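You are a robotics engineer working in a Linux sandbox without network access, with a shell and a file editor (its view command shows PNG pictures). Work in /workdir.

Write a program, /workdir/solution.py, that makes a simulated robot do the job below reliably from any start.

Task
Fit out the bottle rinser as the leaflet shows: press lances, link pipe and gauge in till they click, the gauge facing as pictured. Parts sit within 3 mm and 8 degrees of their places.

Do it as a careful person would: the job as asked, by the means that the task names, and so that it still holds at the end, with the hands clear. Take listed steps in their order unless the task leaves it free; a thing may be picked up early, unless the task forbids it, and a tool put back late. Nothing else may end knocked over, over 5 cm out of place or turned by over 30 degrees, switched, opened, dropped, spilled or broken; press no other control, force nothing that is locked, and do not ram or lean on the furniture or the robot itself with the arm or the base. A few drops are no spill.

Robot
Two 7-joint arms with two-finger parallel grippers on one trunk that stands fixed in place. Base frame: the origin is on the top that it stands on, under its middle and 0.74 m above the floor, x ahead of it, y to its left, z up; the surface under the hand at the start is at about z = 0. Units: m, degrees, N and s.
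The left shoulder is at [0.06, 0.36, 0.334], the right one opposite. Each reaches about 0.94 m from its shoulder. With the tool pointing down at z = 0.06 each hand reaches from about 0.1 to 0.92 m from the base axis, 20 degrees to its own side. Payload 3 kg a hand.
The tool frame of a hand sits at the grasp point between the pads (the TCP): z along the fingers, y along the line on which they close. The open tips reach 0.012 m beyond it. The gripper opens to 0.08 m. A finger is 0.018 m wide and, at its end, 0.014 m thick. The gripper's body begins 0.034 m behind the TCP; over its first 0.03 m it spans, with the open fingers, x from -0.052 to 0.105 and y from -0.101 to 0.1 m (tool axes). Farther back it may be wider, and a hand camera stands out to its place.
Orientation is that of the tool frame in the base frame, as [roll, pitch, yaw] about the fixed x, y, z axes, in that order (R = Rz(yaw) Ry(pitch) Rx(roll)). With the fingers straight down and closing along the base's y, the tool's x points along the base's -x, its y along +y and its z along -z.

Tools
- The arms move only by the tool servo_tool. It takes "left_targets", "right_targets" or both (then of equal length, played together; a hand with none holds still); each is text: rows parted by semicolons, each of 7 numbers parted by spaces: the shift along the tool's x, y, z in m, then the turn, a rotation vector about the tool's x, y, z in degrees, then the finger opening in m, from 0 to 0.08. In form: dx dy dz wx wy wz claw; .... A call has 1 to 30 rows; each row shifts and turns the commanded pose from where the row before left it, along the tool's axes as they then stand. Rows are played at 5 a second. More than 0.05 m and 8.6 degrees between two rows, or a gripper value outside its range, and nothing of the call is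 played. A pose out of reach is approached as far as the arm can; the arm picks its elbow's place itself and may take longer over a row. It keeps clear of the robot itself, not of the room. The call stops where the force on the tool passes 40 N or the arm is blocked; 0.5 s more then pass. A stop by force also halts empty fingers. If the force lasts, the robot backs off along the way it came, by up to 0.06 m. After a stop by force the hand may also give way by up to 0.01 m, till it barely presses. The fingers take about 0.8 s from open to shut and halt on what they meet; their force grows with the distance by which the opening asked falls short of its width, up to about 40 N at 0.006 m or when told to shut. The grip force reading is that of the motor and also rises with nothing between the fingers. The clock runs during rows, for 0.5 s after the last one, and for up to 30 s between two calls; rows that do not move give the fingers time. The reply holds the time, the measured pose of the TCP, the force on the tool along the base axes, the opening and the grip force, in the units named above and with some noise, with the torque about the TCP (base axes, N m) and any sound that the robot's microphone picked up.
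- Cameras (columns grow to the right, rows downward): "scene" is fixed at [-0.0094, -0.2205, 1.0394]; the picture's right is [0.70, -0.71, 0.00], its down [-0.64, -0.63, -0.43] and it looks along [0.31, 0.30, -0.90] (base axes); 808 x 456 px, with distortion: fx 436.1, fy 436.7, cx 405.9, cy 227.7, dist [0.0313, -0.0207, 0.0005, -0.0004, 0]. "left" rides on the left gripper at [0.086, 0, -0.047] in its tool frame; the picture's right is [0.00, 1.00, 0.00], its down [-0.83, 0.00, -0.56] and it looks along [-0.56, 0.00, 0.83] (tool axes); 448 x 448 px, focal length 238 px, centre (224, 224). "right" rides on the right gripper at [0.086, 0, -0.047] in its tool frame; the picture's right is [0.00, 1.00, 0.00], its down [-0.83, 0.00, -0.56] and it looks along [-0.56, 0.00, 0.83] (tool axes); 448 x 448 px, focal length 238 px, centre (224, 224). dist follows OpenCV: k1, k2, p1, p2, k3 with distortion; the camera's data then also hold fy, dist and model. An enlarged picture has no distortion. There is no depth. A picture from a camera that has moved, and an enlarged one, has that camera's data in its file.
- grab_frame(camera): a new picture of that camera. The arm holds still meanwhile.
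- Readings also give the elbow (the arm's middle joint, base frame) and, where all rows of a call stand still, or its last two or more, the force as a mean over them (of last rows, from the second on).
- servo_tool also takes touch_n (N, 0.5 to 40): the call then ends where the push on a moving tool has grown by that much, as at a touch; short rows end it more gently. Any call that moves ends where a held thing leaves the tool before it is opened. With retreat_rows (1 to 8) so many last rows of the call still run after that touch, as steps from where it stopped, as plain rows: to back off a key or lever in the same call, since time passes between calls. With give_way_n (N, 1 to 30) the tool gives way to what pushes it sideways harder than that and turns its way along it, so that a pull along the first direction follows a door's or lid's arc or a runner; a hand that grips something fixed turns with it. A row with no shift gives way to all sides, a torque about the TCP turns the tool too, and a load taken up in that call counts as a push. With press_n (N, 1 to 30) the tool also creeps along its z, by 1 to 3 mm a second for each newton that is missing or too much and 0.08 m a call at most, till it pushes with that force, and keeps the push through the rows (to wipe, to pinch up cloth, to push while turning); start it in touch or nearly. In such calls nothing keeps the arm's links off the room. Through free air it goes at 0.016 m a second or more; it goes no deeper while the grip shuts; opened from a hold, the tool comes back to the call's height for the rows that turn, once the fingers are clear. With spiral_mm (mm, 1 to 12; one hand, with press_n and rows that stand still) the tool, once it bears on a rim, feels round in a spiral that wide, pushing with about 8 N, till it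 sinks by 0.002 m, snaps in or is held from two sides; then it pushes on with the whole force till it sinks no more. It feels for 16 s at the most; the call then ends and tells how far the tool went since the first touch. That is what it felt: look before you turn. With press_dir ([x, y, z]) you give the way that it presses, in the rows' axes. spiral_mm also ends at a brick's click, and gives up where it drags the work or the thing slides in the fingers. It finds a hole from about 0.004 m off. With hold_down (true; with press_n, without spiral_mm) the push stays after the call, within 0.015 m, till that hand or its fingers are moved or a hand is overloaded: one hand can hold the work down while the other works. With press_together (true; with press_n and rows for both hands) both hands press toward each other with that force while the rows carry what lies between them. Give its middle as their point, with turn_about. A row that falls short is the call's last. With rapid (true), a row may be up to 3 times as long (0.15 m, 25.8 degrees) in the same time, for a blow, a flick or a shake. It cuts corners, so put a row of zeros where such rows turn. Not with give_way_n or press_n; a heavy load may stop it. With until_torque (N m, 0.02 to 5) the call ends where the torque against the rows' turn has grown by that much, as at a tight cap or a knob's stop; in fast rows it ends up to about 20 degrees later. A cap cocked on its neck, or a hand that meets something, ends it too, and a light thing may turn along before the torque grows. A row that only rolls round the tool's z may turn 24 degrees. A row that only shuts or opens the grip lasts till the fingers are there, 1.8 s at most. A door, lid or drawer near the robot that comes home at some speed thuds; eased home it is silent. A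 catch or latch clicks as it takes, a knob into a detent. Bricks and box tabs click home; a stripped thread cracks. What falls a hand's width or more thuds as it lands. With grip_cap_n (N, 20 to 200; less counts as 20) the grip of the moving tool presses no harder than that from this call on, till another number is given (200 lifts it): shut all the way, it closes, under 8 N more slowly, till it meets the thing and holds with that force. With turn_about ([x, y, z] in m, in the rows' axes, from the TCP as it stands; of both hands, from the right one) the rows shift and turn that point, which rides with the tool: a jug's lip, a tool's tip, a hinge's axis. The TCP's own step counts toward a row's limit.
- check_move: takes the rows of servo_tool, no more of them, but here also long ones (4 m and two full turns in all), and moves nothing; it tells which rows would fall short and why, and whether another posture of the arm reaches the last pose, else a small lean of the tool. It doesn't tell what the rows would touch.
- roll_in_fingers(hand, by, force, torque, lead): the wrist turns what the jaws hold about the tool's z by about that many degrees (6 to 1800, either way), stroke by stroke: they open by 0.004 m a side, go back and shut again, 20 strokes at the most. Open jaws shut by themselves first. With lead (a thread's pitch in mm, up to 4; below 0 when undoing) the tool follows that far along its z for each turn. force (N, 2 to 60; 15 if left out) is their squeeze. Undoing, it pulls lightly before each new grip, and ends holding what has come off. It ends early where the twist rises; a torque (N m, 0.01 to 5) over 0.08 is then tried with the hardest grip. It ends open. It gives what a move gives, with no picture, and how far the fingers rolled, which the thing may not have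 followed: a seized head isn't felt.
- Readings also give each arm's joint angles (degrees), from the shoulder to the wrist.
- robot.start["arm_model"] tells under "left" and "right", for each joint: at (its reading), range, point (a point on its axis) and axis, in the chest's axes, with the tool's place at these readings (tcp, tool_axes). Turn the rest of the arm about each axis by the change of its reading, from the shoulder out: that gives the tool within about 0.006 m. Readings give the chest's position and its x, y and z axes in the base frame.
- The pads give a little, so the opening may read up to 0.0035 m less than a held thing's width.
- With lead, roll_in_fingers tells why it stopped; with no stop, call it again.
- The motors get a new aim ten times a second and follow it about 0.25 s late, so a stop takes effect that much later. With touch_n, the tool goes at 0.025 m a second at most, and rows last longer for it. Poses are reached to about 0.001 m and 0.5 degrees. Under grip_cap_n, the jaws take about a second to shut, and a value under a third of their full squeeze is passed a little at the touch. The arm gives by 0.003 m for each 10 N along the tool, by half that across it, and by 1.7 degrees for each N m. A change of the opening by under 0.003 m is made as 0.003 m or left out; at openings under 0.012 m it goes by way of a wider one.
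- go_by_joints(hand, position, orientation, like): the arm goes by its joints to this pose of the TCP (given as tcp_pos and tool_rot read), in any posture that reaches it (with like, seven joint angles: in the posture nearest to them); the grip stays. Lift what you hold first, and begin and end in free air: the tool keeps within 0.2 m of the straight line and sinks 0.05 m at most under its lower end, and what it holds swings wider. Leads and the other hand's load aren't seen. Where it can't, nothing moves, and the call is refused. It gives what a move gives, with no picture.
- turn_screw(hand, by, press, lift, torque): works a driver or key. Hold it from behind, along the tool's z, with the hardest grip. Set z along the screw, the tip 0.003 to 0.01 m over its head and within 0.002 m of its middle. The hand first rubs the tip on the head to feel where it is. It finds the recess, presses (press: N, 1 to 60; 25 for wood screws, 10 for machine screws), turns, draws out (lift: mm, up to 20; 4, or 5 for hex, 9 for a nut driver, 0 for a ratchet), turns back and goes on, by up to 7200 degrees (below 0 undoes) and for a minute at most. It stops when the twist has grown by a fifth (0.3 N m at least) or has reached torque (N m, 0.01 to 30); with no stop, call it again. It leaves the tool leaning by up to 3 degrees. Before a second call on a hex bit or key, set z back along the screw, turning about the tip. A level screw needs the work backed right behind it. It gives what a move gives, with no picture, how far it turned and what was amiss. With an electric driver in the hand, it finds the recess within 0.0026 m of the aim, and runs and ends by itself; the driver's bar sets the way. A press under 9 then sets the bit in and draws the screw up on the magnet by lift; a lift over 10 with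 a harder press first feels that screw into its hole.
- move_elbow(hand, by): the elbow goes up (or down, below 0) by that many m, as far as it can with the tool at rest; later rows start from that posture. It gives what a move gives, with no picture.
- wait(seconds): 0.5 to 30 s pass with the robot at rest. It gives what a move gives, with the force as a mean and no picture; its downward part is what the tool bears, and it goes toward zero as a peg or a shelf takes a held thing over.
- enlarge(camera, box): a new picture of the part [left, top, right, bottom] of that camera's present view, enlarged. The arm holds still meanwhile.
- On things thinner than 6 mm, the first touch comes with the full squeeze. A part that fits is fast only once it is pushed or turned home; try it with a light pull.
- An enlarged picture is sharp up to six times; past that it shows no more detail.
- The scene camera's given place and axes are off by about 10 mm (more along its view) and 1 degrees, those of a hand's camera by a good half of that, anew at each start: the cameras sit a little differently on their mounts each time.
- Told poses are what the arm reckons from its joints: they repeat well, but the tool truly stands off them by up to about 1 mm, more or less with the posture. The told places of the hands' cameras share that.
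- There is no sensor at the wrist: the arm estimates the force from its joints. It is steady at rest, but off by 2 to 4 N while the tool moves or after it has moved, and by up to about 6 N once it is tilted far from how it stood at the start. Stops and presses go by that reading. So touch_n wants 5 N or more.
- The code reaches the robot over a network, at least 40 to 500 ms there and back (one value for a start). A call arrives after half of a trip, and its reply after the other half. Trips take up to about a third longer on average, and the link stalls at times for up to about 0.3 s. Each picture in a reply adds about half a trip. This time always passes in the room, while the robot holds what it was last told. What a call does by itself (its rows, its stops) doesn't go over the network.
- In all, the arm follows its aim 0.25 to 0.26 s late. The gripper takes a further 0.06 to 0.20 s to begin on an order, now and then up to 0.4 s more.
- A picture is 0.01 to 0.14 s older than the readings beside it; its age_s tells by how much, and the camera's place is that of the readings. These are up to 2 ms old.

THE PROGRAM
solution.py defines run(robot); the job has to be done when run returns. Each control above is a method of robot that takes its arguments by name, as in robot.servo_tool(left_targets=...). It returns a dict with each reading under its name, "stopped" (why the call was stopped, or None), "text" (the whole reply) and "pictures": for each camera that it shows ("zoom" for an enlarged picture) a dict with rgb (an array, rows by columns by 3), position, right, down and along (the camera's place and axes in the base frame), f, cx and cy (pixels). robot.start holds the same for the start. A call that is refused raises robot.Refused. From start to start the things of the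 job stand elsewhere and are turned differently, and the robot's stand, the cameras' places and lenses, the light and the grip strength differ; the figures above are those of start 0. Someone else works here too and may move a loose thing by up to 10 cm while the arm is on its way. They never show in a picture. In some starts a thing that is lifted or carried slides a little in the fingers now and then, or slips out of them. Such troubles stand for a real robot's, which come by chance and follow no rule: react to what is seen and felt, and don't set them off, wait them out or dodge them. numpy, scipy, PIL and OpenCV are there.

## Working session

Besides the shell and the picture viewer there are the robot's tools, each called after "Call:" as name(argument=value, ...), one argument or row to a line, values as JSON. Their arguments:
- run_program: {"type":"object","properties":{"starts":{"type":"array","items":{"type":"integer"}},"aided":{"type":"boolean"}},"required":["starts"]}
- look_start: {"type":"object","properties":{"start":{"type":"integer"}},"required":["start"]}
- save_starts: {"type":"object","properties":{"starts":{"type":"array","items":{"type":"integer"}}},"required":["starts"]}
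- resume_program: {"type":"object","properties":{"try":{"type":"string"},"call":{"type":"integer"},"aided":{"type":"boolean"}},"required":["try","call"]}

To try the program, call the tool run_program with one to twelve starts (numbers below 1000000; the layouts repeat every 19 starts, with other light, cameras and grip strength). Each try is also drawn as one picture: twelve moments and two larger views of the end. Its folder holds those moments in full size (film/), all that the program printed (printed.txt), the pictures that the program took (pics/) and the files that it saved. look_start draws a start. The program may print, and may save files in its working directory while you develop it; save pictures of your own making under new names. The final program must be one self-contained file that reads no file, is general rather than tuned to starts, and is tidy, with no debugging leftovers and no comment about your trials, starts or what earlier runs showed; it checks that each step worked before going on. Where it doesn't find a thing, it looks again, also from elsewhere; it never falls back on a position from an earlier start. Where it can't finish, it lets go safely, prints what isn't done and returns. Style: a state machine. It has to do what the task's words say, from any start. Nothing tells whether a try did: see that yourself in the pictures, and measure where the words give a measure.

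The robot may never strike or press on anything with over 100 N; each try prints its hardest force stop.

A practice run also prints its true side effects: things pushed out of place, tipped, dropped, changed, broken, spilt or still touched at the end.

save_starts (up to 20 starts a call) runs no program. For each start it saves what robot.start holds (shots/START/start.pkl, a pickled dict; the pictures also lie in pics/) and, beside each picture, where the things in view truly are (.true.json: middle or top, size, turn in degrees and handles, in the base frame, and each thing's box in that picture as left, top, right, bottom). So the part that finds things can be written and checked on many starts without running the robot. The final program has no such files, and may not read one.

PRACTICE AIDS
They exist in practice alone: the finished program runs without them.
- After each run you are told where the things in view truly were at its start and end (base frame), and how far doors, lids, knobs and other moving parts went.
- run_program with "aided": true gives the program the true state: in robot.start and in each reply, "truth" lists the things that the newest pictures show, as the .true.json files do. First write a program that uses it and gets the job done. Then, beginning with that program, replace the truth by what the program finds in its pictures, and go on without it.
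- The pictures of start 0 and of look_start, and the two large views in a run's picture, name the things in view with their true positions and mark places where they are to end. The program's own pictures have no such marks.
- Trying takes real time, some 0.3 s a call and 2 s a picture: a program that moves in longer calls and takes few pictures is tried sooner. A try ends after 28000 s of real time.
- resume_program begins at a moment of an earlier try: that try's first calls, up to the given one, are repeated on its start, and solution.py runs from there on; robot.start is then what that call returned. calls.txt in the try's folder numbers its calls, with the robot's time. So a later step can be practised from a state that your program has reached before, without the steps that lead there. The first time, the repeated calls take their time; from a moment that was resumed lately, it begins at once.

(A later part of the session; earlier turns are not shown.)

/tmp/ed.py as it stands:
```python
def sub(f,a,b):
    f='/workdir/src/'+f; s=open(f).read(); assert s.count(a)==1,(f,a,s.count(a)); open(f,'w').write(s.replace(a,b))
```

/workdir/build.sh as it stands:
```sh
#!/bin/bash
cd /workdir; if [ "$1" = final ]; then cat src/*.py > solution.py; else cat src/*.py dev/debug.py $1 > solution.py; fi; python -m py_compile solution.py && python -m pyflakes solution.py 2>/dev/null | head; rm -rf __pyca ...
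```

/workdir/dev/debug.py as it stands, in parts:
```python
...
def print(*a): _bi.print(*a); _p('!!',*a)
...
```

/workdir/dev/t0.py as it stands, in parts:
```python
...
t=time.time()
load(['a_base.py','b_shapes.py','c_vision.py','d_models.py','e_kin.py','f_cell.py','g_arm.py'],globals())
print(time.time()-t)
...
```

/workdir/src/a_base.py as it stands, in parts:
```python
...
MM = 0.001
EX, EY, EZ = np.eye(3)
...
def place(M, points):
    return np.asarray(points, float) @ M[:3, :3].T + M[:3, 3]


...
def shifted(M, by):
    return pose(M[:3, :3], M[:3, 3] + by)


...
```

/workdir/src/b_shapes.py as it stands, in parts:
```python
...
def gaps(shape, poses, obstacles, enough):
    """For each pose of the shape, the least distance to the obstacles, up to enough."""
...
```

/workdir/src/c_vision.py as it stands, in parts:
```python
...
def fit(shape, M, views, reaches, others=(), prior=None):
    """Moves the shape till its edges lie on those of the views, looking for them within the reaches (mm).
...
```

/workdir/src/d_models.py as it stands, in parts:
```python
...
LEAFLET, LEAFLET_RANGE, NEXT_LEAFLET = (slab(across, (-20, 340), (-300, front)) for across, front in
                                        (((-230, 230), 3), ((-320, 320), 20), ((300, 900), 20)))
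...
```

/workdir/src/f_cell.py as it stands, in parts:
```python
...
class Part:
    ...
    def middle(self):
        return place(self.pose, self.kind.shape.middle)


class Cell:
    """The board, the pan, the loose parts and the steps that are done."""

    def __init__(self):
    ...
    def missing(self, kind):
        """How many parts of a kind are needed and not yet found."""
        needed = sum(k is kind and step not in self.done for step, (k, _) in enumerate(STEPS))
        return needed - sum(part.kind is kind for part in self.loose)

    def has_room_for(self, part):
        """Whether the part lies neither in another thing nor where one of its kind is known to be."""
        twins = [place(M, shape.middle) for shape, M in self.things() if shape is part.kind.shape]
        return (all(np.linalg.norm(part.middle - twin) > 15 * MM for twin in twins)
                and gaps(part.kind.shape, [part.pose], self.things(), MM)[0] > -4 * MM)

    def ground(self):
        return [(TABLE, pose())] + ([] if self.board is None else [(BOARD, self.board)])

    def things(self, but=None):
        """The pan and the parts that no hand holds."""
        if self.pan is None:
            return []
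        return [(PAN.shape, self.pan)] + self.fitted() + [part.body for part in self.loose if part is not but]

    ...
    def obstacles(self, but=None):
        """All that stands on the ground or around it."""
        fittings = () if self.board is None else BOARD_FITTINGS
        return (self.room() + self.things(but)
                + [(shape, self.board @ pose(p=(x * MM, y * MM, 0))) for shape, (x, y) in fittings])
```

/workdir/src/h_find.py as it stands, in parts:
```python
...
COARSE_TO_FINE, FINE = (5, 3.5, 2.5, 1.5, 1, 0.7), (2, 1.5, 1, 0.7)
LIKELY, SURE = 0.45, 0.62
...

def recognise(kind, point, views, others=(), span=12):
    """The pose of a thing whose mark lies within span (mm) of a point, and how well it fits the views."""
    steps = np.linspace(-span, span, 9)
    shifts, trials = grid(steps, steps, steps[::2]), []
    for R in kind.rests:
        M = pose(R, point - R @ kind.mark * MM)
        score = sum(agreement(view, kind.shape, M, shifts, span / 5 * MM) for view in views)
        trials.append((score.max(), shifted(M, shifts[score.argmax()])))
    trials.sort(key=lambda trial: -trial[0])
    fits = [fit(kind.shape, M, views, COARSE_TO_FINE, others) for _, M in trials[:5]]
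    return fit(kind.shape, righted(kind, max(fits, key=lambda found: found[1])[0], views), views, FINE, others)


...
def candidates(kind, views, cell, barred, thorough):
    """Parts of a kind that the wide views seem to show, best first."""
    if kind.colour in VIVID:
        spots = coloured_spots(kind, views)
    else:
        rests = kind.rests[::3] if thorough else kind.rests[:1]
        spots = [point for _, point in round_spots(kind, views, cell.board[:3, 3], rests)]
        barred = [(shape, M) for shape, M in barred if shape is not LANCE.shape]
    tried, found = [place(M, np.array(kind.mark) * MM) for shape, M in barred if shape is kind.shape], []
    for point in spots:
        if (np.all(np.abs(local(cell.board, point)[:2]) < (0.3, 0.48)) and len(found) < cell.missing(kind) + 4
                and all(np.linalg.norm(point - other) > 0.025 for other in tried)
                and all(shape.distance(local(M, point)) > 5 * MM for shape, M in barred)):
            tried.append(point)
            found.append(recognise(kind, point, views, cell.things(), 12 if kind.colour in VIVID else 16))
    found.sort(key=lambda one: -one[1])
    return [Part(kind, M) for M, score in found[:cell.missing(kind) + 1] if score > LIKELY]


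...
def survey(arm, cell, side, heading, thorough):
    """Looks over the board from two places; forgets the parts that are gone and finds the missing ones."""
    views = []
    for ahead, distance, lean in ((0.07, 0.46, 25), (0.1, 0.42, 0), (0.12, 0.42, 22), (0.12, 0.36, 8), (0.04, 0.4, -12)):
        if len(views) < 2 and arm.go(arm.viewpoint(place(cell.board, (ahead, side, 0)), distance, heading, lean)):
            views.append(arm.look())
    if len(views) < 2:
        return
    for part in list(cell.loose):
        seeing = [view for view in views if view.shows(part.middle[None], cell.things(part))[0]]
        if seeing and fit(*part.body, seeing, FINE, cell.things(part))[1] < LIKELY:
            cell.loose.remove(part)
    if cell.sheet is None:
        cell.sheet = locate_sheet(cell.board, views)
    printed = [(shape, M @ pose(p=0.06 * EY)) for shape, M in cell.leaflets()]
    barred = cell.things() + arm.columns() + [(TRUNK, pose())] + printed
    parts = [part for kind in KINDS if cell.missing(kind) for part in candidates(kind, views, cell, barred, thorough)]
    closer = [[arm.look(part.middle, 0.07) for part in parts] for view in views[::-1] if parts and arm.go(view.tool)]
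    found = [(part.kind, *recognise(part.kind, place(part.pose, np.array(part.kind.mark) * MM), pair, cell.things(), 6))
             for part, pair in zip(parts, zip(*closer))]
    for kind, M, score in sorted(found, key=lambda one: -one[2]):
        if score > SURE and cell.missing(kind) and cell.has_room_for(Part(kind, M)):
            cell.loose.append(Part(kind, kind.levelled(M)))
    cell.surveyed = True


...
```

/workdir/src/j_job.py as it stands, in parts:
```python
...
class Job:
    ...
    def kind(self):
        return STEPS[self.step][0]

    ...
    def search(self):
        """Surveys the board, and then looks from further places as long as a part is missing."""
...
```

```bash
cd /workdir; grep -n '!!' runs/022_start6/trace.txt; grep -n '!!' runs/022_start16/trace.txt | head -12; n=$(grep -n 'no hand gets' runs/022_start6/trace.txt | head -1 | cut -d: -f1); sed -n "$((n-45)),$((n+30))p" runs/022_start6/trace.txt | cut -c1-170
```

```text
46:!! test drop lance
100:!! test drop lance
141:!! test drop neck cup
195:!! test drop neck cup
212:!! pick_up: the neck cup isn't where it was
242:!! nudge: no hand gets at the neck cup
368:!! test drop link pipe
410:!! test drop gauge
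460:!! The rinser is fitted out.
49:!! test drop lance
101:!! test drop lance
143:!! test drop neck cup
194:!! approach: go_by_joints was refused: it found no way there; nothing moved
205:!! test drop neck cup
275:!! search: no neck cup is in sight
331:!! search: no neck cup is in sight
387:!! search: no neck cup is in sight
431:!! nudge: no hand gets at the neck cup
487:!! search: no neck cup is in sight
543:!! search: no neck cup is in sight
599:!! search: no neck cup is in sight
>> CHOOSE step 5 left clock 546.6 call 326
>> SEARCH step 5 left clock 546.6 call 326
     recognise neck cup v[78, 79] 0.75 [427.52 -86.21  61.5 ] err [ 19.5  -9.2 -28.5] tilt 83.2/0
     recognise neck cup v[78, 79] 0.67 [ 518.74 -170.19   11.27] err [ 7.7 -1.2 -8.7] tilt 65.5/55
     recognise neck cup v[78, 79] 0.35 [93.29 29.54 -1.35] err [-314.7   28.5  -91.3] tilt 36.0/0
     recognise neck cup v[78, 79] 0.66 [562.94 165.33  44.26] err [154.9 164.3 -45.7] tilt 66.5/0
     recognise neck cup v[78, 79] 0.64 [555.82 136.01  36.88] err [147.8 135.  -53.1] tilt 37.5/0
     recognise neck cup v[80, 82] 0.62 [423.96 -84.29  65.3 ] err [ 16.   -7.3 -24.7] tilt 99.3/0
     recognise neck cup v[81, 83] 0.60 [ 511.58 -166.47   23.94] err [0.6 2.5 3.9] tilt 78.0/55
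   cpu 12
>> APPROACH step 5 left clock 564.1 call 339
   pick left neck cup 8 w 0.05 at [441.39 -90.11  69.4 ] lean 37
   cpu 19
>> PICK_UP step 5 left clock 592.2 call 343
     refit neck cup v[84] 0.35 moved [-0.89 -0.07 -0.12] [-0.1  -0.3  -0.18] err [ 15.1  -7.4 -24.7] tilt 99.0/0
!! pick_up: the neck cup isn't where it was
>> RECOVER step 5 left clock 592.2 call 344
>> CHOOSE step 5 left clock 605.1 call 352
>> SEARCH step 5 left clock 605.1 call 352
     recognise neck cup v[85, 86] 0.83 [ 510.62 -168.9    21.  ] err [-0.4  0.1  1. ] tilt 55.0/55
     recognise neck cup v[85, 86] 0.61 [554.68 132.19  35.27] err [146.7 131.2 -54.7] tilt 30.8/0
     recognise neck cup v[85, 86] 0.45 [106.94  24.51  18.52] err [-301.1   23.5  -71.5] tilt 84.2/0
     recognise neck cup v[85, 86] 0.61 [555.67 171.06  54.02] err [147.7 170.1 -36. ] tilt 83.8/0
     recognise neck cup v[85, 86] 0.66 [443.74 -89.2   47.17] err [ 35.7 -12.2 -42.8] tilt 28.9/0
     recognise neck cup v[87, 89] 0.59 [ 510.94 -166.01   24.65] err [-0.1  3.   4.7] tilt 78.1/55
     recognise neck cup v[88, 90] 0.55 [432.77 -88.27  52.97] err [ 24.8 -11.3 -37. ] tilt 11.6/0
     route right [ 492.77 -197.4   336.72] lean 34 None cpu 1
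     recognise neck cup v[91, 92] 0.84 [ 511.68 -168.2    18.88] err [ 0.7  0.8 -1.1] tilt 59.1/55
     recognise neck cup v[91, 92] 0.88 [417.9  -68.82  82.27] err [ 9.9  8.2 -7.7] tilt 30.1/0
     recognise neck cup v[91, 92] 0.69 [538.81  80.5   15.44] err [130.8  79.5 -74.6] tilt 64.4/0
     recognise neck cup v[91, 92] 0.91 [420.29  19.14  76.46] err [ 12.3  18.1 -13.5] tilt 40.4/0
     recognise neck cup v[91, 92] 0.68 [553.43  -7.88  36.75] err [145.4  -8.9 -53.2] tilt 65.0/0
     recognise neck cup v[93, 95] 0.91 [408.29   0.65  90.3 ] err [ 0.3 -0.3  0.3] tilt 0.1/0
     recognise neck cup v[94, 96] 0.90 [407.8  -77.51  90.32] err [-0.2 -0.5  0.3] tilt 0.2/0
     recognise neck cup v[97, 98] 0.85 [377.34  74.9   -5.  ] err [-30.7  73.9 -95. ] tilt 70.6/0
     recognise neck cup v[97, 98] 0.77 [ 510.72 -167.82   21.42] err [-0.3  1.2  1.4] tilt 54.3/55
     recognise neck cup v[97, 98] 0.72 [426.74  38.3    8.3 ] err [ 18.7  37.3 -81.7] tilt 84.6/0
     recognise neck cup v[97, 98] 0.68 [356.    13.25  44.49] err [-52.   12.3 -45.5] tilt 61.4/0
     recognise neck cup v[97, 98] 0.81 [418.79  96.6    7.12] err [ 10.8  95.6 -82.9] tilt 100.1/0
     recognise neck cup v[99, 101] 0.68 [379.65  62.33  -9.38] err [-28.4  61.3 -99.4] tilt 68.9/0
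     recognise neck cup v[100, 102] 0.62 [425.66  95.96  -0.13] err [ 17.7  95.  -90.1] tilt 89.6/0
   cpu 65
>> APPROACH step 5 left clock 699.8 call 395
   pick left neck cup 8 w 0.05 at [441.39 -90.11  69.4 ] lean 37
>> NUDGE step 5 left clock 699.8 call 395
!! nudge: no hand gets at the neck cup
>> RECOVER step 5 left clock 699.8 call 395
>> CHOOSE step 5 left clock 716.1 call 401
>> SEARCH step 5 left clock 716.1 call 401
     recognise neck cup v[103, 104] 0.66 [441.9  -88.81  47.34] err [ 33.9 -11.8 -42.7] tilt 19.8/0
     recognise neck cup v[103, 104] 0.79 [ 511.04 -168.89   20.31] err [0.  0.1 0.3] tilt 55.5/55
     recognise neck cup v[103, 104] 0.43 [106.84  25.25  12.88] err [-301.2   24.2  -77.1] tilt 83.3/0
     recognise neck cup v[103, 104] 0.65 [554.3  129.98  36.76] err [146.3 129.  -53.2] tilt 18.9/0
     recognise neck cup v[103, 104] 0.65 [568.88 174.76  34.94] err [160.9 173.8 -55.1] tilt 12.4/0
     recognise neck cup v[105, 107] 0.59 [ 511.09 -166.17   24.55] err [0.1 2.8 4.5] tilt 77.8/55
     recognise neck cup v[106, 108] 0.54 [438.71 -88.12  52.43] err [ 30.7 -11.1 -37.6] tilt 30.3/0
     route right [ 492.77 -197.4   336.72] lean 34 None cpu 1
     recognise neck cup v[109, 110] 0.85 [ 512.78 -168.17   16.33] err [ 1.8  0.8 -3.7] tilt 58.4/55
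     recognise neck cup v[109, 110] 0.91 [419.53 -67.18  79.42] err [ 11.5   9.8 -10.6] tilt 31.1/0
     recognise neck cup v[109, 110] 0.69 [536.89  78.57  17.32] err [128.9  77.6 -72.7] tilt 64.3/0
     recognise neck cup v[109, 110] 0.91 [419.77  18.5   77.72] err [ 11.8  17.5 -12.3] tilt 41.2/0
     recognise neck cup v[109, 110] 0.72 [ 512.54 -183.65   24.3 ] err [  1.5 -14.6   4.3] tilt 40.7/55
     recognise neck cup v[111, 113] 0.90 [408.01   0.05  90.69] err [ 0.  -0.9  0.7] tilt 0.2/0
     recognise neck cup v[112, 114] 0.91 [407.26 -78.27  91.54] err [-0.7 -1.3  1.5] tilt 0.2/0
     recognise neck cup v[115, 116] 0.71 [418.41  95.26   5.71] err [ 10.4  94.3 -84.3] tilt 101.4/0
     recognise neck cup v[115, 116] 0.53 [377.49  82.83  10.26] err [-30.5  81.8 -79.7] tilt 84.3/0
     recognise neck cup v[115, 116] 0.69 [356.53   2.86  25.67] err [-51.5   1.9 -64.3] tilt 60.5/0
     recognise neck cup v[115, 116] 0.66 [561.82 -15.85  21.76] err [ 50.8 153.1   1.8] tilt 24.6/55
     recognise neck cup v[115, 116] 0.70 [345.23 -35.12  20.58] err [-62.8 -36.1 -69.4] tilt 169.1/0
     recognise neck cup v[117, 119] 0.60 [425.97  95.86   1.39] err [ 18.   94.9 -88.6] tilt 85.8/0
     recognise neck cup v[118, 120] 0.44 [345.26 -28.35  33.6 ] err [-62.7 -29.3 -56.4] tilt 177.4/0
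     recognise neck cup v[121, 122] 0.82 [ 511.79 -168.8    19.71] err [ 0.8  0.2 -0.3] tilt 58.6/55
     recognise neck cup v[121, 122] 0.59 [438.75 -71.69  44.09] err [ 30.7   5.3 -45.9] tilt 27.4/0
     recognise neck cup v[121, 122] 0.62 [336.71 -13.93   7.74] err [-71.3 -14.9 -82.3] tilt 94.0/0
     recognise neck cup v[121, 122] 0.59 [437.5   39.31  37.87] err [ 29.5  38.3 -52.1] tilt 57.8/0
     recognise neck cup v[121, 122] 0.54 [438.58 -66.58  44.47] err [ 30.6  10.4 -45.5] tilt 27.5/0
```

View /workdir/runs/022_start16/film.png

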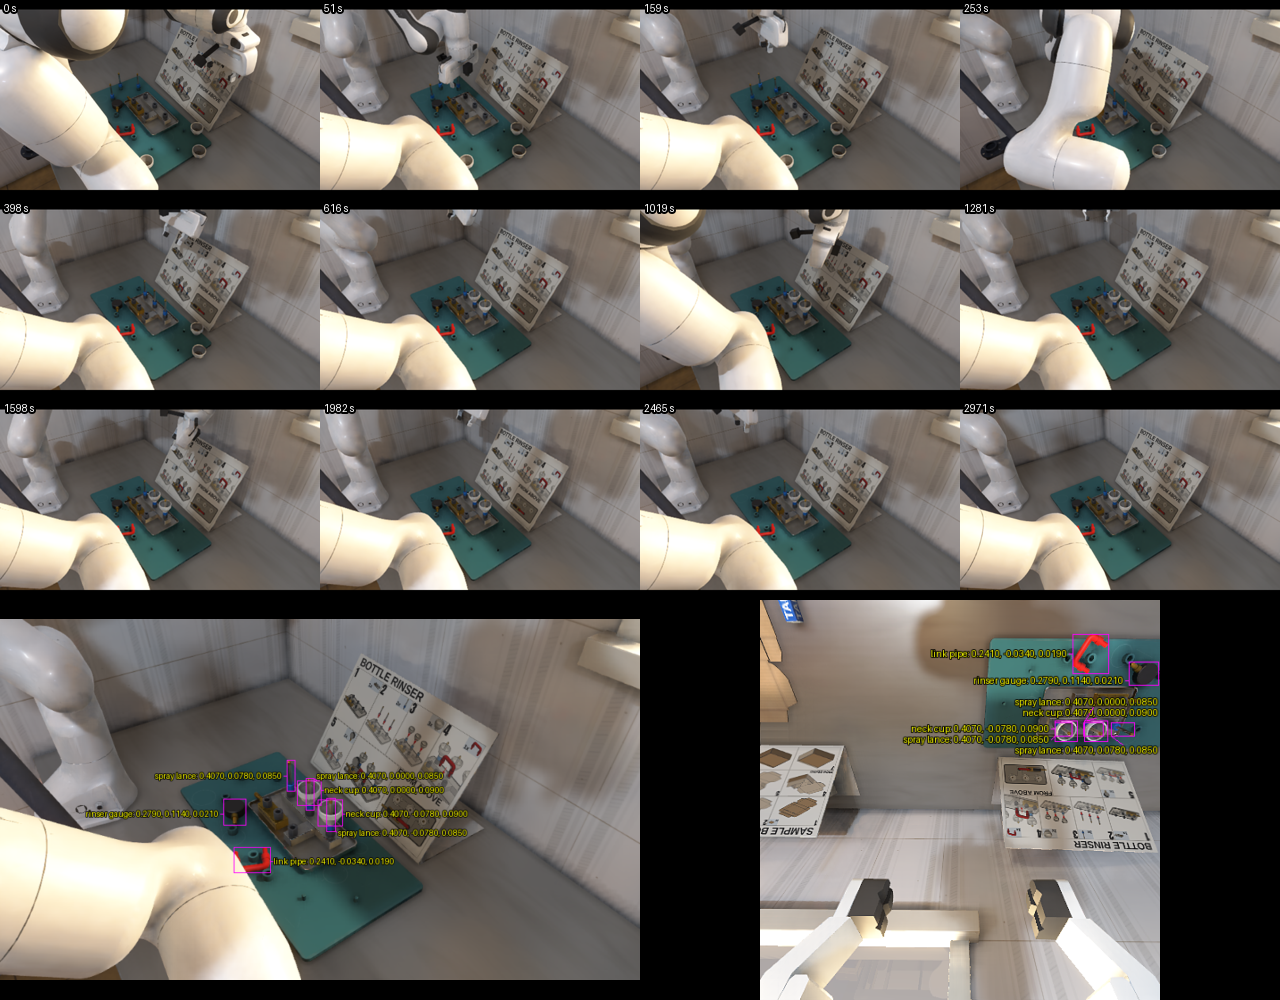

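```bash
cd /workdir/dev; cat vw.py | head -50; cat vw2.py; python vw.py 022_start6 85 87 89 87r 89r 91
```

```text
from dv import *
load(sorted(f for f in os.listdir('/workdir/src')),globals())
SH={k.name:k.shape for k in KINDS+(PAN,)}; SH['sockets']=SOCKETS
def getlog(run):
    r=sorted(glob.glob(f'/workdir/runs/*{run}'))[-1]; return pickle.load(open(r+'/log.pkl','rb'))
def view(e):
    p=dict(e['pic']); p['rgb']=cv2.imdecode(p['rgb'],1)
    return View(p,e['tool'],e['mount'],[(hand_shape(e['w'],False),e['tool'],MM),(hand_shape(e['ow']),e['other'],MM)])
if __name__=='__main__':
    D=getlog(sys.argv[1]); ims=[]
    for n in sys.argv[2:]:
        raw=n.endswith('r'); e=D['log'][int(n.rstrip('r'))]
        ims.append(draw(view(e),[] if raw else [(SH[f[1]],f[2]) for f in e['fits']],label=n+' '+' '.join('%s %.2f'%(f[1],f[3]) for f in e['fits']),gain=1.1))
    sheet(ims,min(3,len(ims)))
from vw import *
ims=[]
for a in sys.argv[1:]:
    run,n=a.split(':'); e=getlog(run)['log'][int(n.rstrip('r'))]
    ims.append(draw(view(e),[] if n.endswith('r') else [(SH[f[1]],f[2]) for f in e['fits']],label=a,gain=1.1))
sheet(ims,min(3,len(ims)))
```

View /workdir/pics/a.png

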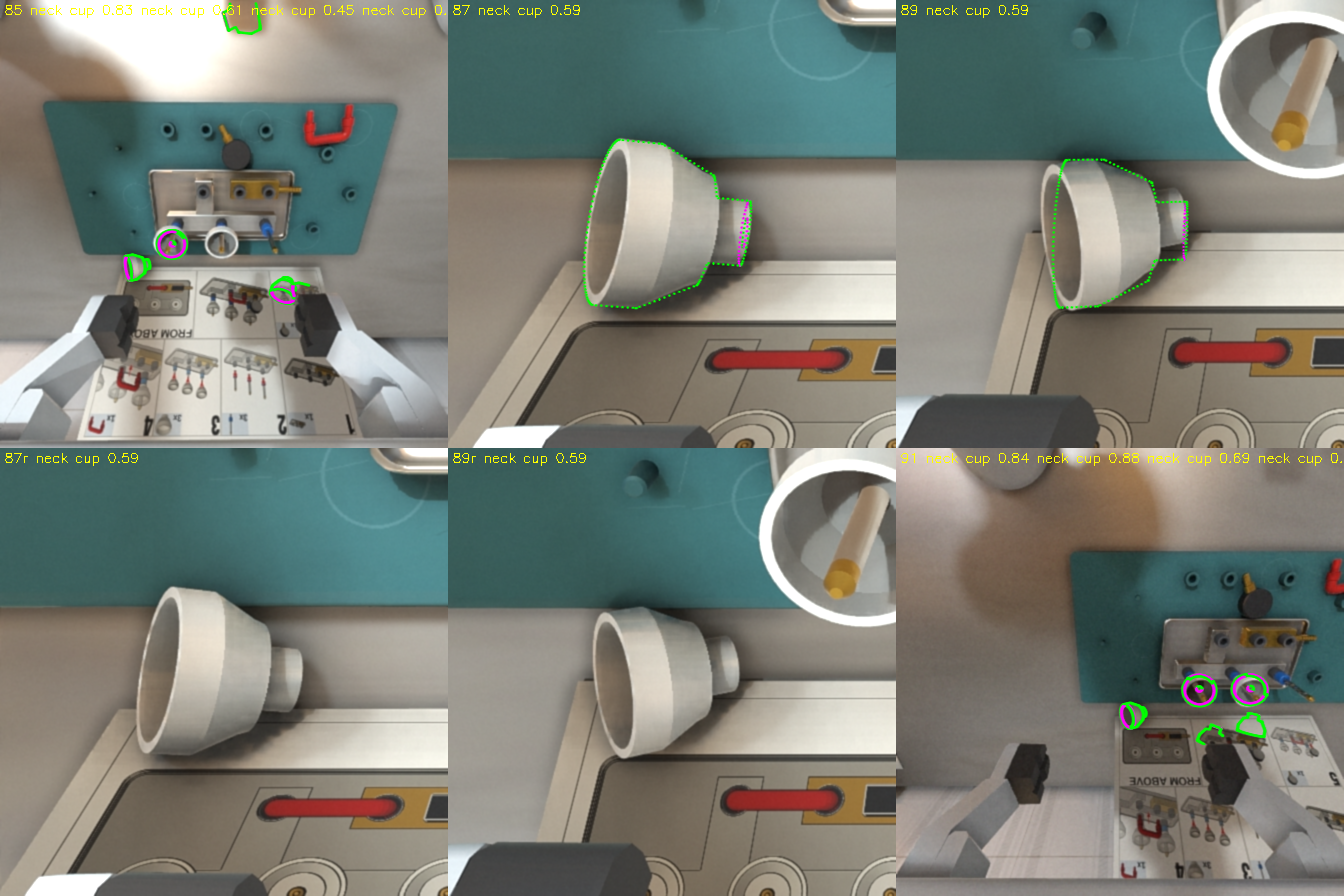

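```bash
cd /workdir; cat > /tmp/e3.py <<'EOF'
from ed import sub
sub('f_cell.py','''    def has_room_for(self, part):
        """Whether the part lies neither in another thing nor where one of its kind is known to be."""
        twins = [place(M, shape.middle) for shape, M in self.things() if shape is part.kind.shape]
        return (all(np.linalg.norm(part.middle - twin) > 15 * MM for twin in twins)
                and gaps(part.kind.shape, [part.pose], self.things(), MM)[0] > -4 * MM)
''','''    def has_room_for(self, part, slack):
        """Whether the part rests on something, and is neither in another thing nor where one of its kind is."""
        shape, solid = part.kind.shape, self.ground() + self.things()
        if self.sheet is not None:
            solid.append((LEAFLET, shifted(self.sheet, 6 * MM * EX)))
        twins = [place(M, shape.middle) for other, M in solid if other is shape]
        return (all(np.linalg.norm(part.middle - twin) > 0.8 * np.ptp(shape.points, axis=0).min() for twin in twins)
                and gaps(shape, [part.pose], solid, slack)[0] > -slack
                and gaps(shape, [part.pose], self.ground() + self.obstacles(), slack)[0] < slack)
''')
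sub('h_find.py','''def recognise(kind, point, views, others=(), span=12):
''','''def recognise(kind, point, views, others=(), span=12, guesses=()):
''')
sub('h_find.py','''    fits = [fit(kind.shape, M, views, COARSE_TO_FINE, others) for _, M in trials[:5]]
''','''    fits = [fit(kind.shape, M, views, COARSE_TO_FINE, others) for M in [*guesses, *(M for _, M in trials[:5])]]
''')
EOF
sed -n 185,196p runs/022_start16/trace.txt | cut -c1-200; grep -n -B3 -A1 -i refus runs/022_start16/calls.txt | cut -c1-400 | head -20; grep -h "recognise" runs/020*/trace.txt runs/016*/trace.txt | awk '{print}' | grep -v pan | python -c "
import sys,re,numpy as np
R=[]
for l in sys.stdin:
    m=re.search(r'recognise (.*) v\[(\d+), (\d+)\] ([\d.]+) .*err \[(.*)\]',l)
    if m:
        e=np.array(m[5].split(),float)
        if np.linalg.norm(e)<25: R.append((m[1],int(m[3])-int(m[2])==1,float(m[4]),*e))
for k in set(r[0] for r in R):
    for w in(True,False):
        A=np.array([r[2:] for r in R if r[0]==k and r[1]==w]); print(k,'wide' if w else 'close',len(A),'score',np.percentile(A[:,0],[0,5,50]),'dz',np.percentile(A[:,3],[0,5,50,95,100]))
"
```

```text
>> INSERT step 4 right clock 463.3 call 298
     call 299 right {'touch_n': 7} tcp [407.4   0.2 108.9] F [-1.   0.7  1.4] w 49.4 stopped in row 20 (right hand): the force on the tool changed by as much as was asked; the commanded pose now lies 
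>> RELEASE step 4 right clock 468.9 call 299
>> VERIFY step 4 right clock 471.6 call 301
     refit sockets v[78] 0.83 moved [-0.07 -0.2   0.43] [ 0.    0.04 -0.02] 
     refit neck cup v[78] 0.86 moved [-0.24 -0.07  0.5 ] [-0.11  0.27 -0.  ] err [-0.2 -0.1  0.7] tilt 0.3/0
>> CHOOSE step 4 right clock 471.6 call 302
>> APPROACH step 5 right clock 471.6 call 302
   pick right neck cup 0 w 0.05 at [ 408.01 -290.08   38.3 ] lean 0
!! approach: go_by_joints was refused: it found no way there; nothing moved
>> RECOVER step 5 left clock 483.7 call 308
>> CHOOSE step 5 left clock 492.8 call 315
neck cup wide 54 score [0.66  0.803 0.885] dz [-2.4   -1.235 -0.15   1.17   1.6  ]
neck cup close 54 score [0.73 0.91 0.95] dz [-1.8   -1.1    0.4    1.135  2.7  ]
link pipe wide 18 score [0.7   0.734 0.785] dz [-2.3   -1.705 -0.3    0.42   1.1  ]
link pipe close 16 score [0.87   0.8775 0.885 ] dz [-1.1   -0.875  0.1    0.85   1.   ]
gauge wide 20 score [0.54  0.635 0.72 ] dz [-8.5  -4.32 -0.65  1.67  3.  ]
gauge close 18 score [0.84  0.857 0.89 ] dz [-0.3  -0.13  0.4   0.9   0.9 ]
lance wide 76 score [0.6  0.6  0.65] dz [-4.3   -2.125 -0.75   1.05   4.3  ]
lance close 48 score [0.79   0.8035 0.84  ] dz [-1.   -0.7  -0.15  0.3   0.6 ]
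```

```bash
cd /workdir; cat >> /tmp/e3.py <<'EOF'
sub('h_find.py','''    found.sort(key=lambda one: -one[1])
    return [Part(kind, M) for M, score in found[:cell.missing(kind) + 1] if score > LIKELY]
''','''    parts = [Part(kind, M) for M, score in sorted(found, key=lambda one: -one[1]) if score > LIKELY]
    return [part for part in parts if cell.has_room_for(part, 12 * MM)][:cell.missing(kind) + 1]
''')
sub('h_find.py','''    found = [(part.kind, *recognise(part.kind, place(part.pose, np.array(part.kind.mark) * MM), pair, cell.things(), 6))
             for part, pair in zip(parts, zip(*closer))]
''','''    found = [(part.kind, *recognise(part.kind, part.mark, pair, cell.things(), 6, [part.pose]))
             for part, pair in zip(parts, zip(*closer))]
''')
sub('h_find.py','cell.has_room_for(Part(kind, M)):','cell.has_room_for(Part(kind, M), 5 * MM):')
sub('f_cell.py','''        return place(self.pose, self.kind.shape.middle)
''','''        return place(self.pose, self.kind.shape.middle)

    @property
    def mark(self):
        return place(self.pose, np.array(self.kind.mark) * MM)
''')
EOF
PYTHONPATH=/tmp python /tmp/e3.py; sed -n 300,312p runs/022_start16/calls.txt | cut -c1-420; sed -n 196,200p runs/022_start16/trace.txt
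```

```text
300 470.1 s servo_tool
301 471.6 s servo_tool
302 471.7 s enlarge
303 475.2 s check_move
304 478.9 s servo_tool
305 479.9 s servo_tool
306 480.1 s check_move
307 482.2 s go_by_joints
308 483.7 s go_by_joints
309 484.8 s servo_tool
310 485.9 s servo_tool
311 486.9 s servo_tool
312 488.0 s servo_tool
>> CHOOSE step 5 left clock 492.8 call 315
>> SEARCH step 5 left clock 492.8 call 315
>> APPROACH step 5 left clock 498.4 call 321
     check 323 left hand would fall short: row 3, 4, 5 (row 3: the arm would meet the robot's body; short by 0.005 m and 1.0 degrees; another posture of the arm reaches the last pose)
   pick left neck cup 5 w 0.05 at [ 182.4  -190.12   29.4 ] lean 19
```

```bash
cd /workdir; ./build.sh; cat dev/sm.py
```

```text
import sys,glob,re
for r in sorted(glob.glob(f'/workdir/runs/{sys.argv[1]}*'),key=lambda r:int(r.split('start')[-1])):
    try: T=open(r+'/trace.txt').read().splitlines()
    except Exception: continue
    st='';out=[];mins={};press=[]
    for l in T:
        if l.startswith('>>'): st=l.split()[1]+l.split()[3]
        if l.startswith('>> SET_DOWN') or l.startswith('>> SEARCH') and 'step 0' not in l: out.append(' '.join(l.split()[1:5]))
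        if l.startswith('!!'): out.append(st+' '+l[3:110]+' @'+call)
        m=re.search(r'call (\d+)',l)
        if m: call=m[1]
        if 'spiral_mm' in l: out.append(st+' spiral')
        if 'snap' in l or 'click' in l: press.append(st[-1]+':'+(re.search(r"_n': (\d+)",l) or [0,'?'])[1]+'x'*(l.count('snap')-1))
        if 'thud' in l: out.append(st+' thud')
        m=re.match(r'\s+(refit|locate_in_hand|locate_sockets) (\D+) v\[[\d, ]+\] ([\d.]+)',l)
        if m: k=st.rstrip('0123456789None')[:4].lower()+'/'+m[2][:2]; mins[k]=min(mins.get(k,9),float(m[3]))
    print(r.split('/')[-1],T[-1][:32],'| snaps',' '.join(press),'| low',' '.join(f'{k}={v:.2f}' for k,v in mins.items() if v<0.72))
    for o in out:
        if 'fitted out' not in o: print('     ',o)
```

Call:
run_program(
  starts=[20,23,25,30,32,19,21,22,24,26],
  aided=true,
)

```text
start 20: the program ran to its end; ended at 576 s after 339 calls; force stops 0; side effects: none; picture: runs/023_start20/film.png
truly, at the start (base frame, m): neck cup middle [0.386, -0.22, 0.03], turned -90.0 degrees; neck cup middle [0.308, -0.28, 0.03], turned -90.0 degrees; neck cup middle [0.223, -0.313, 0.03], turned 61.0 degrees; spray lance middle [0.376, 0.125, 0.059], turned -90.0 degrees; spray lance middle [0.306, 0.18, 0.059], turned -90.0 degrees; spray lance middle [0.236, 0.125, 0.059], turned -90.0 degrees; link pipe middle [0.19, -0.129, 0.019], turned -158.0 degrees; rinser gauge middle [0.199, -0.23, 0.021], turned -27.0 degrees; rinser leaflet middle [0.567, -0.036, 0.133], turned -88.0 degrees; rinser pan middle [0.331, -0.044, 0.032], turned -90.0 degrees; teal work board middle [0.301, -0.05, 0.013], turned -90.0 degrees
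truly, at the end (base frame, m): neck cup middle [0.357, -0.127, 0.09], turned -105.0 degrees; neck cup middle [0.357, -0.05, 0.09], turned -74.0 degrees; neck cup middle [0.357, 0.029, 0.09], turned 75.0 degrees; spray lance middle [0.357, -0.128, 0.085], turned -134.0 degrees; spray lance middle [0.357, 0.028, 0.085], turned -105.0 degrees; spray lance middle [0.357, -0.05, 0.085], turned -120.0 degrees; link pipe middle [0.295, -0.05, 0.064], turned -90.0 degrees; rinser gauge middle [0.295, 0.028, 0.074], turned -89.0 degrees
pick_up: the neck cup isn't where it was
The rinser is fitted out.

start 23: the program ran to its end; ended at 511 s after 323 calls; force stops 0; side effects: none; picture: runs/023_start23/film.png
truly, at the start (base frame, m): neck cup middle [0.436, -0.22, 0.03], turned -90.0 degrees; neck cup middle [0.412, -0.353, 0.02], turned -47.0 degrees; neck cup middle [0.239, -0.319, 0.03], turned 9.0 degrees; spray lance middle [0.426, 0.125, 0.059], turned -90.0 degrees; spray lance middle [0.356, 0.18, 0.059], turned -90.0 degrees; spray lance middle [0.286, 0.125, 0.059], turned -90.0 degrees; link pipe middle [0.251, -0.105, 0.038], turned -90.0 degrees; rinser gauge middle [0.212, -0.08, 0.021], turned 174.0 degrees; rinser leaflet middle [0.62, -0.134, 0.133], turned -91.0 degrees; rinser pan middle [0.381, -0.044, 0.032], turned -90.0 degrees; teal work board middle [0.351, -0.05, 0.013], turned -90.0 degrees
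truly, at the end (base frame, m): neck cup middle [0.407, -0.128, 0.09], turned -75.0 degrees; neck cup middle [0.408, -0.05, 0.09], turned -7.0 degrees; neck cup middle [0.407, 0.028, 0.09], turned 63.0 degrees; spray lance middle [0.407, -0.128, 0.085], turned -115.0 degrees; spray lance middle [0.407, 0.028, 0.085], turned -110.0 degrees; spray lance middle [0.407, -0.05, 0.085], turned -122.0 degrees; link pipe middle [0.345, -0.05, 0.064], turned -90.0 degrees; rinser gauge middle [0.345, 0.028, 0.074], turned -89.0 degrees
pick_up: the gauge isn't where it was
The rinser is fitted out.

start 25: the program ran to its end; ended at 496 s after 318 calls; force stops 0; side effects: none; picture: runs/023_start25/film.png
truly, at the start (base frame, m): neck cup middle [0.486, -0.16, 0.03], turned 1.0 degrees; neck cup middle [0.345, -0.278, 0.03], turned -42.0 degrees; neck cup middle [0.241, -0.183, 0.03], turned 26.0 degrees; spray lance middle [0.426, 0.175, 0.059], turned -90.0 degrees; spray lance middle [0.356, 0.23, 0.059], turned -90.0 degrees; spray lance middle [0.286, 0.175, 0.059], turned -90.0 degrees; link pipe middle [0.246, 0.171, 0.019], turned 98.0 degrees; rinser gauge middle [0.276, 0.017, 0.021], turned 120.0 degrees; rinser leaflet middle [0.621, 0.0, 0.133], turned -90.0 degrees
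truly, at the end (base frame, m): neck cup middle [0.407, -0.077, 0.09], turned 7.0 degrees; neck cup middle [0.407, 0.079, 0.09], turned -12.0 degrees; neck cup middle [0.407, 0.001, 0.09], turned 61.0 degrees; spray lance middle [0.407, -0.077, 0.085], turned -132.0 degrees; spray lance middle [0.407, 0.079, 0.085], turned -107.0 degrees; spray lance middle [0.407, 0.001, 0.085], turned -123.0 degrees; link pipe middle [0.345, 0.0, 0.064], turned -90.0 degrees; rinser gauge middle [0.345, 0.079, 0.074], turned -90.0 degrees
The rinser is fitted out.

start 30: the program ran to its end; ended at 502 s after 322 calls; force stops 0; side effects: none; picture: runs/023_start30/film.png
truly, at the start (base frame, m): neck cup middle [0.336, -0.17, 0.03], turned -90.0 degrees; neck cup middle [0.228, -0.262, 0.03], turned -70.0 degrees; neck cup middle [0.135, -0.15, 0.03], turned 16.0 degrees; spray lance middle [0.326, 0.175, 0.059], turned -90.0 degrees; spray lance middle [0.256, 0.23, 0.059], turned -90.0 degrees; spray lance middle [0.186, 0.175, 0.059], turned -90.0 degrees; link pipe middle [0.12, -0.226, 0.015], turned -24.0 degrees; rinser gauge middle [0.125, 0.146, 0.021], turned -57.0 degrees; rinser leaflet middle [0.516, -0.056, 0.133], turned -88.0 degrees; rinser pan middle [0.281, 0.006, 0.032], turned -90.0 degrees
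truly, at the end (base frame, m): neck cup middle [0.307, -0.079, 0.09], turned -105.0 degrees; neck cup middle [0.306, 0.078, 0.09], turned -15.0 degrees; neck cup middle [0.307, 0.0, 0.09], turned 60.0 degrees; spray lance middle [0.307, 0.0, 0.085], turned -109.0 degrees; spray lance middle [0.307, 0.078, 0.085], turned -111.0 degrees; spray lance middle [0.307, -0.078, 0.085], turned -130.0 degrees; link pipe middle [0.245, -0.001, 0.064], turned -90.0 degrees; rinser gauge middle [0.245, 0.078, 0.074], turned -90.0 degrees
The rinser is fitted out.

start 32: the program ran to its end; ended at 503 s after 293 calls; force stops 0; side effects: none; picture: runs/023_start32/film.png
truly, at the start (base frame, m): neck cup middle [0.436, -0.17, 0.03], turned -90.0 degrees; neck cup middle [0.337, -0.323, 0.02], turned 37.0 degrees; neck cup middle [0.219, -0.228, 0.03], turned -134.0 degrees; spray lance middle [0.426, 0.175, 0.059], turned -90.0 degrees; spray lance middle [0.356, 0.23, 0.059], turned -90.0 degrees; spray lance middle [0.286, 0.175, 0.059], turned -90.0 degrees; link pipe middle [0.249, -0.117, 0.019], turned -15.0 degrees; rinser gauge middle [0.237, 0.259, 0.021], turned 126.0 degrees; rinser leaflet middle [0.624, 0.024, 0.133], turned -92.0 degrees; rinser pan middle [0.381, 0.005, 0.032], turned -90.0 degrees; teal work board middle [0.351, 0.0, 0.013], turned -90.0 degrees
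truly, at the end (base frame, m): neck cup middle [0.407, -0.078, 0.09], turned -75.0 degrees; neck cup middle [0.407, 0.078, 0.09], turned 76.0 degrees; neck cup middle [0.408, -0.001, 0.09], turned -95.0 degrees; spray lance middle [0.407, -0.078, 0.085], turned -118.0 degrees; spray lance middle [0.407, 0.078, 0.085], turned -108.0 degrees; spray lance middle [0.407, 0.0, 0.085], turned -123.0 degrees; link pipe middle [0.345, -0.001, 0.064], turned -90.0 degrees; rinser gauge middle [0.345, 0.078, 0.074], turned -90.0 degrees
The rinser is fitted out.

start 19: the program ran to its end; ended at 708 s after 407 calls; force stops 0; side effects: none; picture: runs/023_start19/film.png
truly, at the start (base frame, m): neck cup middle [0.3, -0.185, 0.03], turned 23.0 degrees; neck cup middle [0.337, -0.271, 0.03], turned 125.0 degrees; neck cup middle [0.164, -0.087, 0.03], turned -149.0 degrees; spray lance middle [0.376, 0.175, 0.059], turned -90.0 degrees; spray lance middle [0.306, 0.23, 0.059], turned -90.0 degrees; spray lance middle [0.236, 0.175, 0.059], turned -90.0 degrees; link pipe middle [0.156, 0.016, 0.017], turned -96.0 degrees; rinser gauge middle [0.212, 0.109, 0.021], turned 132.0 degrees; rinser leaflet middle [0.571, 0.013, 0.133], turned -92.0 degrees; rinser pan middle [0.331, 0.005, 0.032], turned -90.0 degrees; teal work board middle [0.301, 0.0, 0.013], turned -90.0 degrees
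truly, at the end (base frame, m): neck cup middle [0.357, 0.0, 0.09], turned 54.0 degrees; neck cup middle [0.357, 0.078, 0.09], turned 162.0 degrees; neck cup middle [0.358, -0.078, 0.09], turned -123.0 degrees; spray lance middle [0.357, -0.078, 0.085], turned -130.0 degrees; spray lance middle [0.357, 0.078, 0.085], turned -161.0 degrees; spray lance middle [0.357, 0.0, 0.085], turned -120.0 degrees; link pipe middle [0.295, -0.001, 0.064], turned -91.0 degrees; rinser gauge middle [0.295, 0.078, 0.074], turned -90.0 degrees
truly, parts that move: brown sample box left lid wing turns from 90 (shut) to 0 (open) degrees: 0 at the start, 0 to 0 on the way, 0 at the end
pick_up: the right arm stopped in row 4 (right hand): the held thing left the tool; the commanded pose is now the measured one
pick_up: the left arm stopped in row 4 (left hand): the held thing left the tool; the commanded pose is now the measured one
The rinser is fitted out.

start 21: the program ran to its end; ended at 562 s after 323 calls; force stops 0; side effects: none; picture: runs/023_start21/film.png
truly, at the start (base frame, m): neck cup middle [0.436, -0.27, 0.03], turned -90.0 degrees; neck cup middle [0.335, -0.365, 0.03], turned -4.0 degrees; neck cup middle [0.24, -0.255, 0.03], turned 101.0 degrees; spray lance middle [0.426, 0.075, 0.059], turned -90.0 degrees; spray lance middle [0.356, 0.13, 0.059], turned -90.0 degrees; spray lance middle [0.286, 0.075, 0.059], turned -90.0 degrees; link pipe middle [0.275, -0.129, 0.019], turned 78.0 degrees; rinser gauge middle [0.468, 0.159, 0.021], turned 75.0 degrees; rinser leaflet middle [0.618, -0.118, 0.133], turned -92.0 degrees; rinser pan middle [0.381, -0.094, 0.032], turned -90.0 degrees; teal work board middle [0.351, -0.1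, 0.013], turned -90.0 degrees
truly, at the end (base frame, m): neck cup middle [0.408, -0.179, 0.09], turned -75.0 degrees; neck cup middle [0.407, -0.023, 0.09], turned 18.0 degrees; neck cup middle [0.407, -0.1, 0.09], turned 125.0 degrees; spray lance middle [0.407, -0.178, 0.085], turned -117.0 degrees; spray lance middle [0.407, -0.1, 0.085], turned -120.0 degrees; spray lance middle [0.407, -0.022, 0.085], turned -108.0 degrees; link pipe middle [0.345, -0.101, 0.064], turned -90.0 degrees; rinser gauge middle [0.345, -0.022, 0.074], turned -90.0 degrees
The rinser is fitted out.

start 22: the program ran to its end; ended at 600 s after 332 calls; force stops 0; side effects: none; picture: runs/023_start22/film.png
truly, at the start (base frame, m): neck cup middle [0.386, -0.205, 0.03], turned -58.0 degrees; neck cup middle [0.474, -0.24, 0.03], turned -166.0 degrees; neck cup middle [0.265, 0.046, 0.03], turned -12.0 degrees; spray lance middle [0.426, 0.175, 0.059], turned -90.0 degrees; spray lance middle [0.356, 0.23, 0.059], turned -90.0 degrees; spray lance middle [0.286, 0.175, 0.059], turned -90.0 degrees; link pipe middle [0.291, -0.281, 0.018], turned 0.0 degrees; rinser gauge middle [0.248, 0.145, 0.021], turned -78.0 degrees; rinser leaflet middle [0.625, 0.023, 0.133], turned -91.0 degrees; rinser pan middle [0.381, 0.006, 0.032], turned -90.0 degrees; teal work board middle [0.351, 0.0, 0.013], turned -90.0 degrees
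truly, at the end (base frame, m): neck cup middle [0.407, 0.079, 0.09], turned -16.0 degrees; neck cup middle [0.407, -0.078, 0.09], turned -142.0 degrees; neck cup middle [0.407, 0.001, 0.09], turned -23.0 degrees; spray lance middle [0.407, -0.078, 0.085], turned -119.0 degrees; spray lance middle [0.406, 0.078, 0.085], turned -107.0 degrees; spray lance middle [0.407, 0.0, 0.085], turned -121.0 degrees; link pipe middle [0.345, 0.0, 0.064], turned -90.0 degrees; rinser gauge middle [0.344, 0.078, 0.074], turned -90.0 degrees
pick_up: the gauge isn't where it was
The rinser is fitted out.

start 24: the program ran to its end; ended at 492 s after 301 calls; force stops 0; side effects: none; picture: runs/023_start24/film.png
truly, at the start (base frame, m): neck cup middle [0.458, -0.173, 0.03], turned -105.0 degrees; neck cup middle [0.353, -0.302, 0.02], turned -168.0 degrees; neck cup middle [0.249, -0.27, 0.03], turned 150.0 degrees; spray lance middle [0.426, 0.175, 0.059], turned -90.0 degrees; spray lance middle [0.356, 0.23, 0.059], turned -90.0 degrees; spray lance middle [0.286, 0.175, 0.059], turned -90.0 degrees; link pipe middle [0.322, -0.195, 0.019], turned -168.0 degrees; rinser gauge middle [0.237, 0.114, 0.021], turned 68.0 degrees; rinser leaflet middle [0.612, 0.08, 0.133], turned -92.0 degrees; rinser pan middle [0.381, 0.005, 0.032], turned -90.0 degrees; teal work board middle [0.351, 0.0, 0.013], turned -90.0 degrees
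truly, at the end (base frame, m): neck cup middle [0.408, -0.078, 0.09], turned -90.0 degrees; neck cup middle [0.407, 0.0, 0.09], turned -136.0 degrees; neck cup middle [0.407, 0.079, 0.09], turned -151.0 degrees; spray lance middle [0.407, -0.078, 0.085], turned -119.0 degrees; spray lance middle [0.408, 0.078, 0.085], turned -107.0 degrees; spray lance middle [0.407, 0.0, 0.085], turned -122.0 degrees; link pipe middle [0.345, 0.0, 0.064], turned -90.0 degrees; rinser gauge middle [0.346, 0.078, 0.074], turned -90.0 degrees
The rinser is fitted out.

start 26: the program ran to its end; ended at 586 s after 363 calls; force stops 0; side effects: none; picture: runs/023_start26/film.png
truly, at the start (base frame, m): neck cup middle [0.371, -0.095, 0.03], turned -159.0 degrees; neck cup middle [0.281, -0.21, 0.02], turned 173.0 degrees; neck cup middle [0.178, -0.057, 0.03], turned 83.0 degrees; spray lance middle [0.376, 0.275, 0.059], turned -90.0 degrees; spray lance middle [0.306, 0.33, 0.059], turned -90.0 degrees; spray lance middle [0.236, 0.275, 0.059], turned -90.0 degrees; link pipe middle [0.247, 0.351, 0.019], turned 40.0 degrees; rinser gauge middle [0.188, 0.286, 0.021], turned -17.0 degrees; rinser leaflet middle [0.567, 0.101, 0.133], turned -94.0 degrees; rinser pan middle [0.331, 0.106, 0.032], turned -90.0 degrees; teal work board middle [0.301, 0.1, 0.013], turned -90.0 degrees
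truly, at the end (base frame, m): neck cup middle [0.357, 0.023, 0.09], turned -149.0 degrees; neck cup middle [0.357, 0.179, 0.09], turned -164.0 degrees; neck cup middle [0.356, 0.101, 0.09], turned 126.0 degrees; spray lance middle [0.356, 0.022, 0.085], turned -103.0 degrees; spray lance middle [0.357, 0.1, 0.085], turned -111.0 degrees; spray lance middle [0.357, 0.178, 0.085], turned -124.0 degrees; link pipe middle [0.295, 0.1, 0.064], turned -90.0 degrees; rinser gauge middle [0.295, 0.179, 0.074], turned -90.0 degrees
The rinser is fitted out.
```

```bash
cd /workdir; python dev/sm.py 023; for s in 20 23 22; do grep -B2 "isn't where" runs/023_start$s/trace.txt | cut -c1-170; done
```

```text
023_start19 end clock 707.4 calls 407 cpu 17 | snaps 0:22 1:22 2:30 6:22 7:22 | low insp/la=0.70
      PICK_UP2 pick_up: the right arm stopped in row 4 (right hand): the held thing left the tool; the commanded pose is n @126
      SEARCH step 2 right
      PICK_UP7 pick_up: the left arm stopped in row 4 (left hand): the held thing left the tool; the commanded pose is now @319
      SEARCH step 7 left
      SET_DOWN step 7 right
023_start20 end clock 575.8 calls 339 cpu 12 | snaps 0:22 1:30 2:22 6:7 7:7 | low pick/ne=0.11
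      PICK_UP5 pick_up: the neck cup isn't where it was @197
      SEARCH step 5 left
023_start21 end clock 562.1 calls 323 cpu 13 | snaps 0:22 1:30 2:22 6:30 7:22 | low 
      SET_DOWN step 6 left
023_start22 end clock 599.9 calls 332 cpu 11 | snaps 0:30 1:30 2:22 6:22 7:7 | low insp/la=0.68 insp/ga=0.71
      PICK_UP7 pick_up: the gauge isn't where it was @258
      SEARCH step 7 right
023_start23 end clock 511.2 calls 323 cpu 14 | snaps 0:22 1:30 2:30 6:22 7:22 | low pick/ga=0.70
      PICK_UP7 pick_up: the gauge isn't where it was @239
      SEARCH step 7 left
023_start24 end clock 492.0 calls 301 cpu 10 | snaps 0:22 1:30 2:30 6:30 7:30 | low insp/la=0.62 insp/ga=0.71
023_start25 end clock 495.8 calls 318 cpu 10 | snaps 0:22 1:22 2:30 6:22 7:30 | low insp/la=0.71 insp/ga=0.71
023_start26 end clock 585.7 calls 363 cpu 12 | snaps 0:7 1:30 2:22 6:14 7:30 | low insp/la=0.63
      SET_DOWN step 7 right
023_start30 end clock 502.0 calls 322 cpu 11 | snaps 0:7 1:30 2:22 6:22 7:30 | low 
023_start32 end clock 502.9 calls 293 cpu 11 | snaps 0:30 1:30 2:22 6:14 7:30 | low 
>> PICK_UP step 5 left clock 341.8 call 197
     refit neck cup v[57] 0.11 moved [-0.61 -1.86  1.13] [-0.55 -0.26 -0.  ] err [-33.4 -51.    0.6] tilt 0.6/0
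!! pick_up: the neck cup isn't where it was
>> PICK_UP step 7 left clock 375.1 call 239
     refit gauge v[69] 0.70 moved [-0.01  0.17 -0.39] [0.53 0.4  0.  ] err [ 0.4  0.2 -0.3] tilt 90.4/90
!! pick_up: the gauge isn't where it was
>> PICK_UP step 7 right clock 471.2 call 258
     refit gauge v[68] 0.87 moved [-0.02  0.11 -0.3 ] [-0.04  0.16  0.11] err [ 0.1 -0.1  0.1] tilt 89.8/90
!! pick_up: the gauge isn't where it was
```

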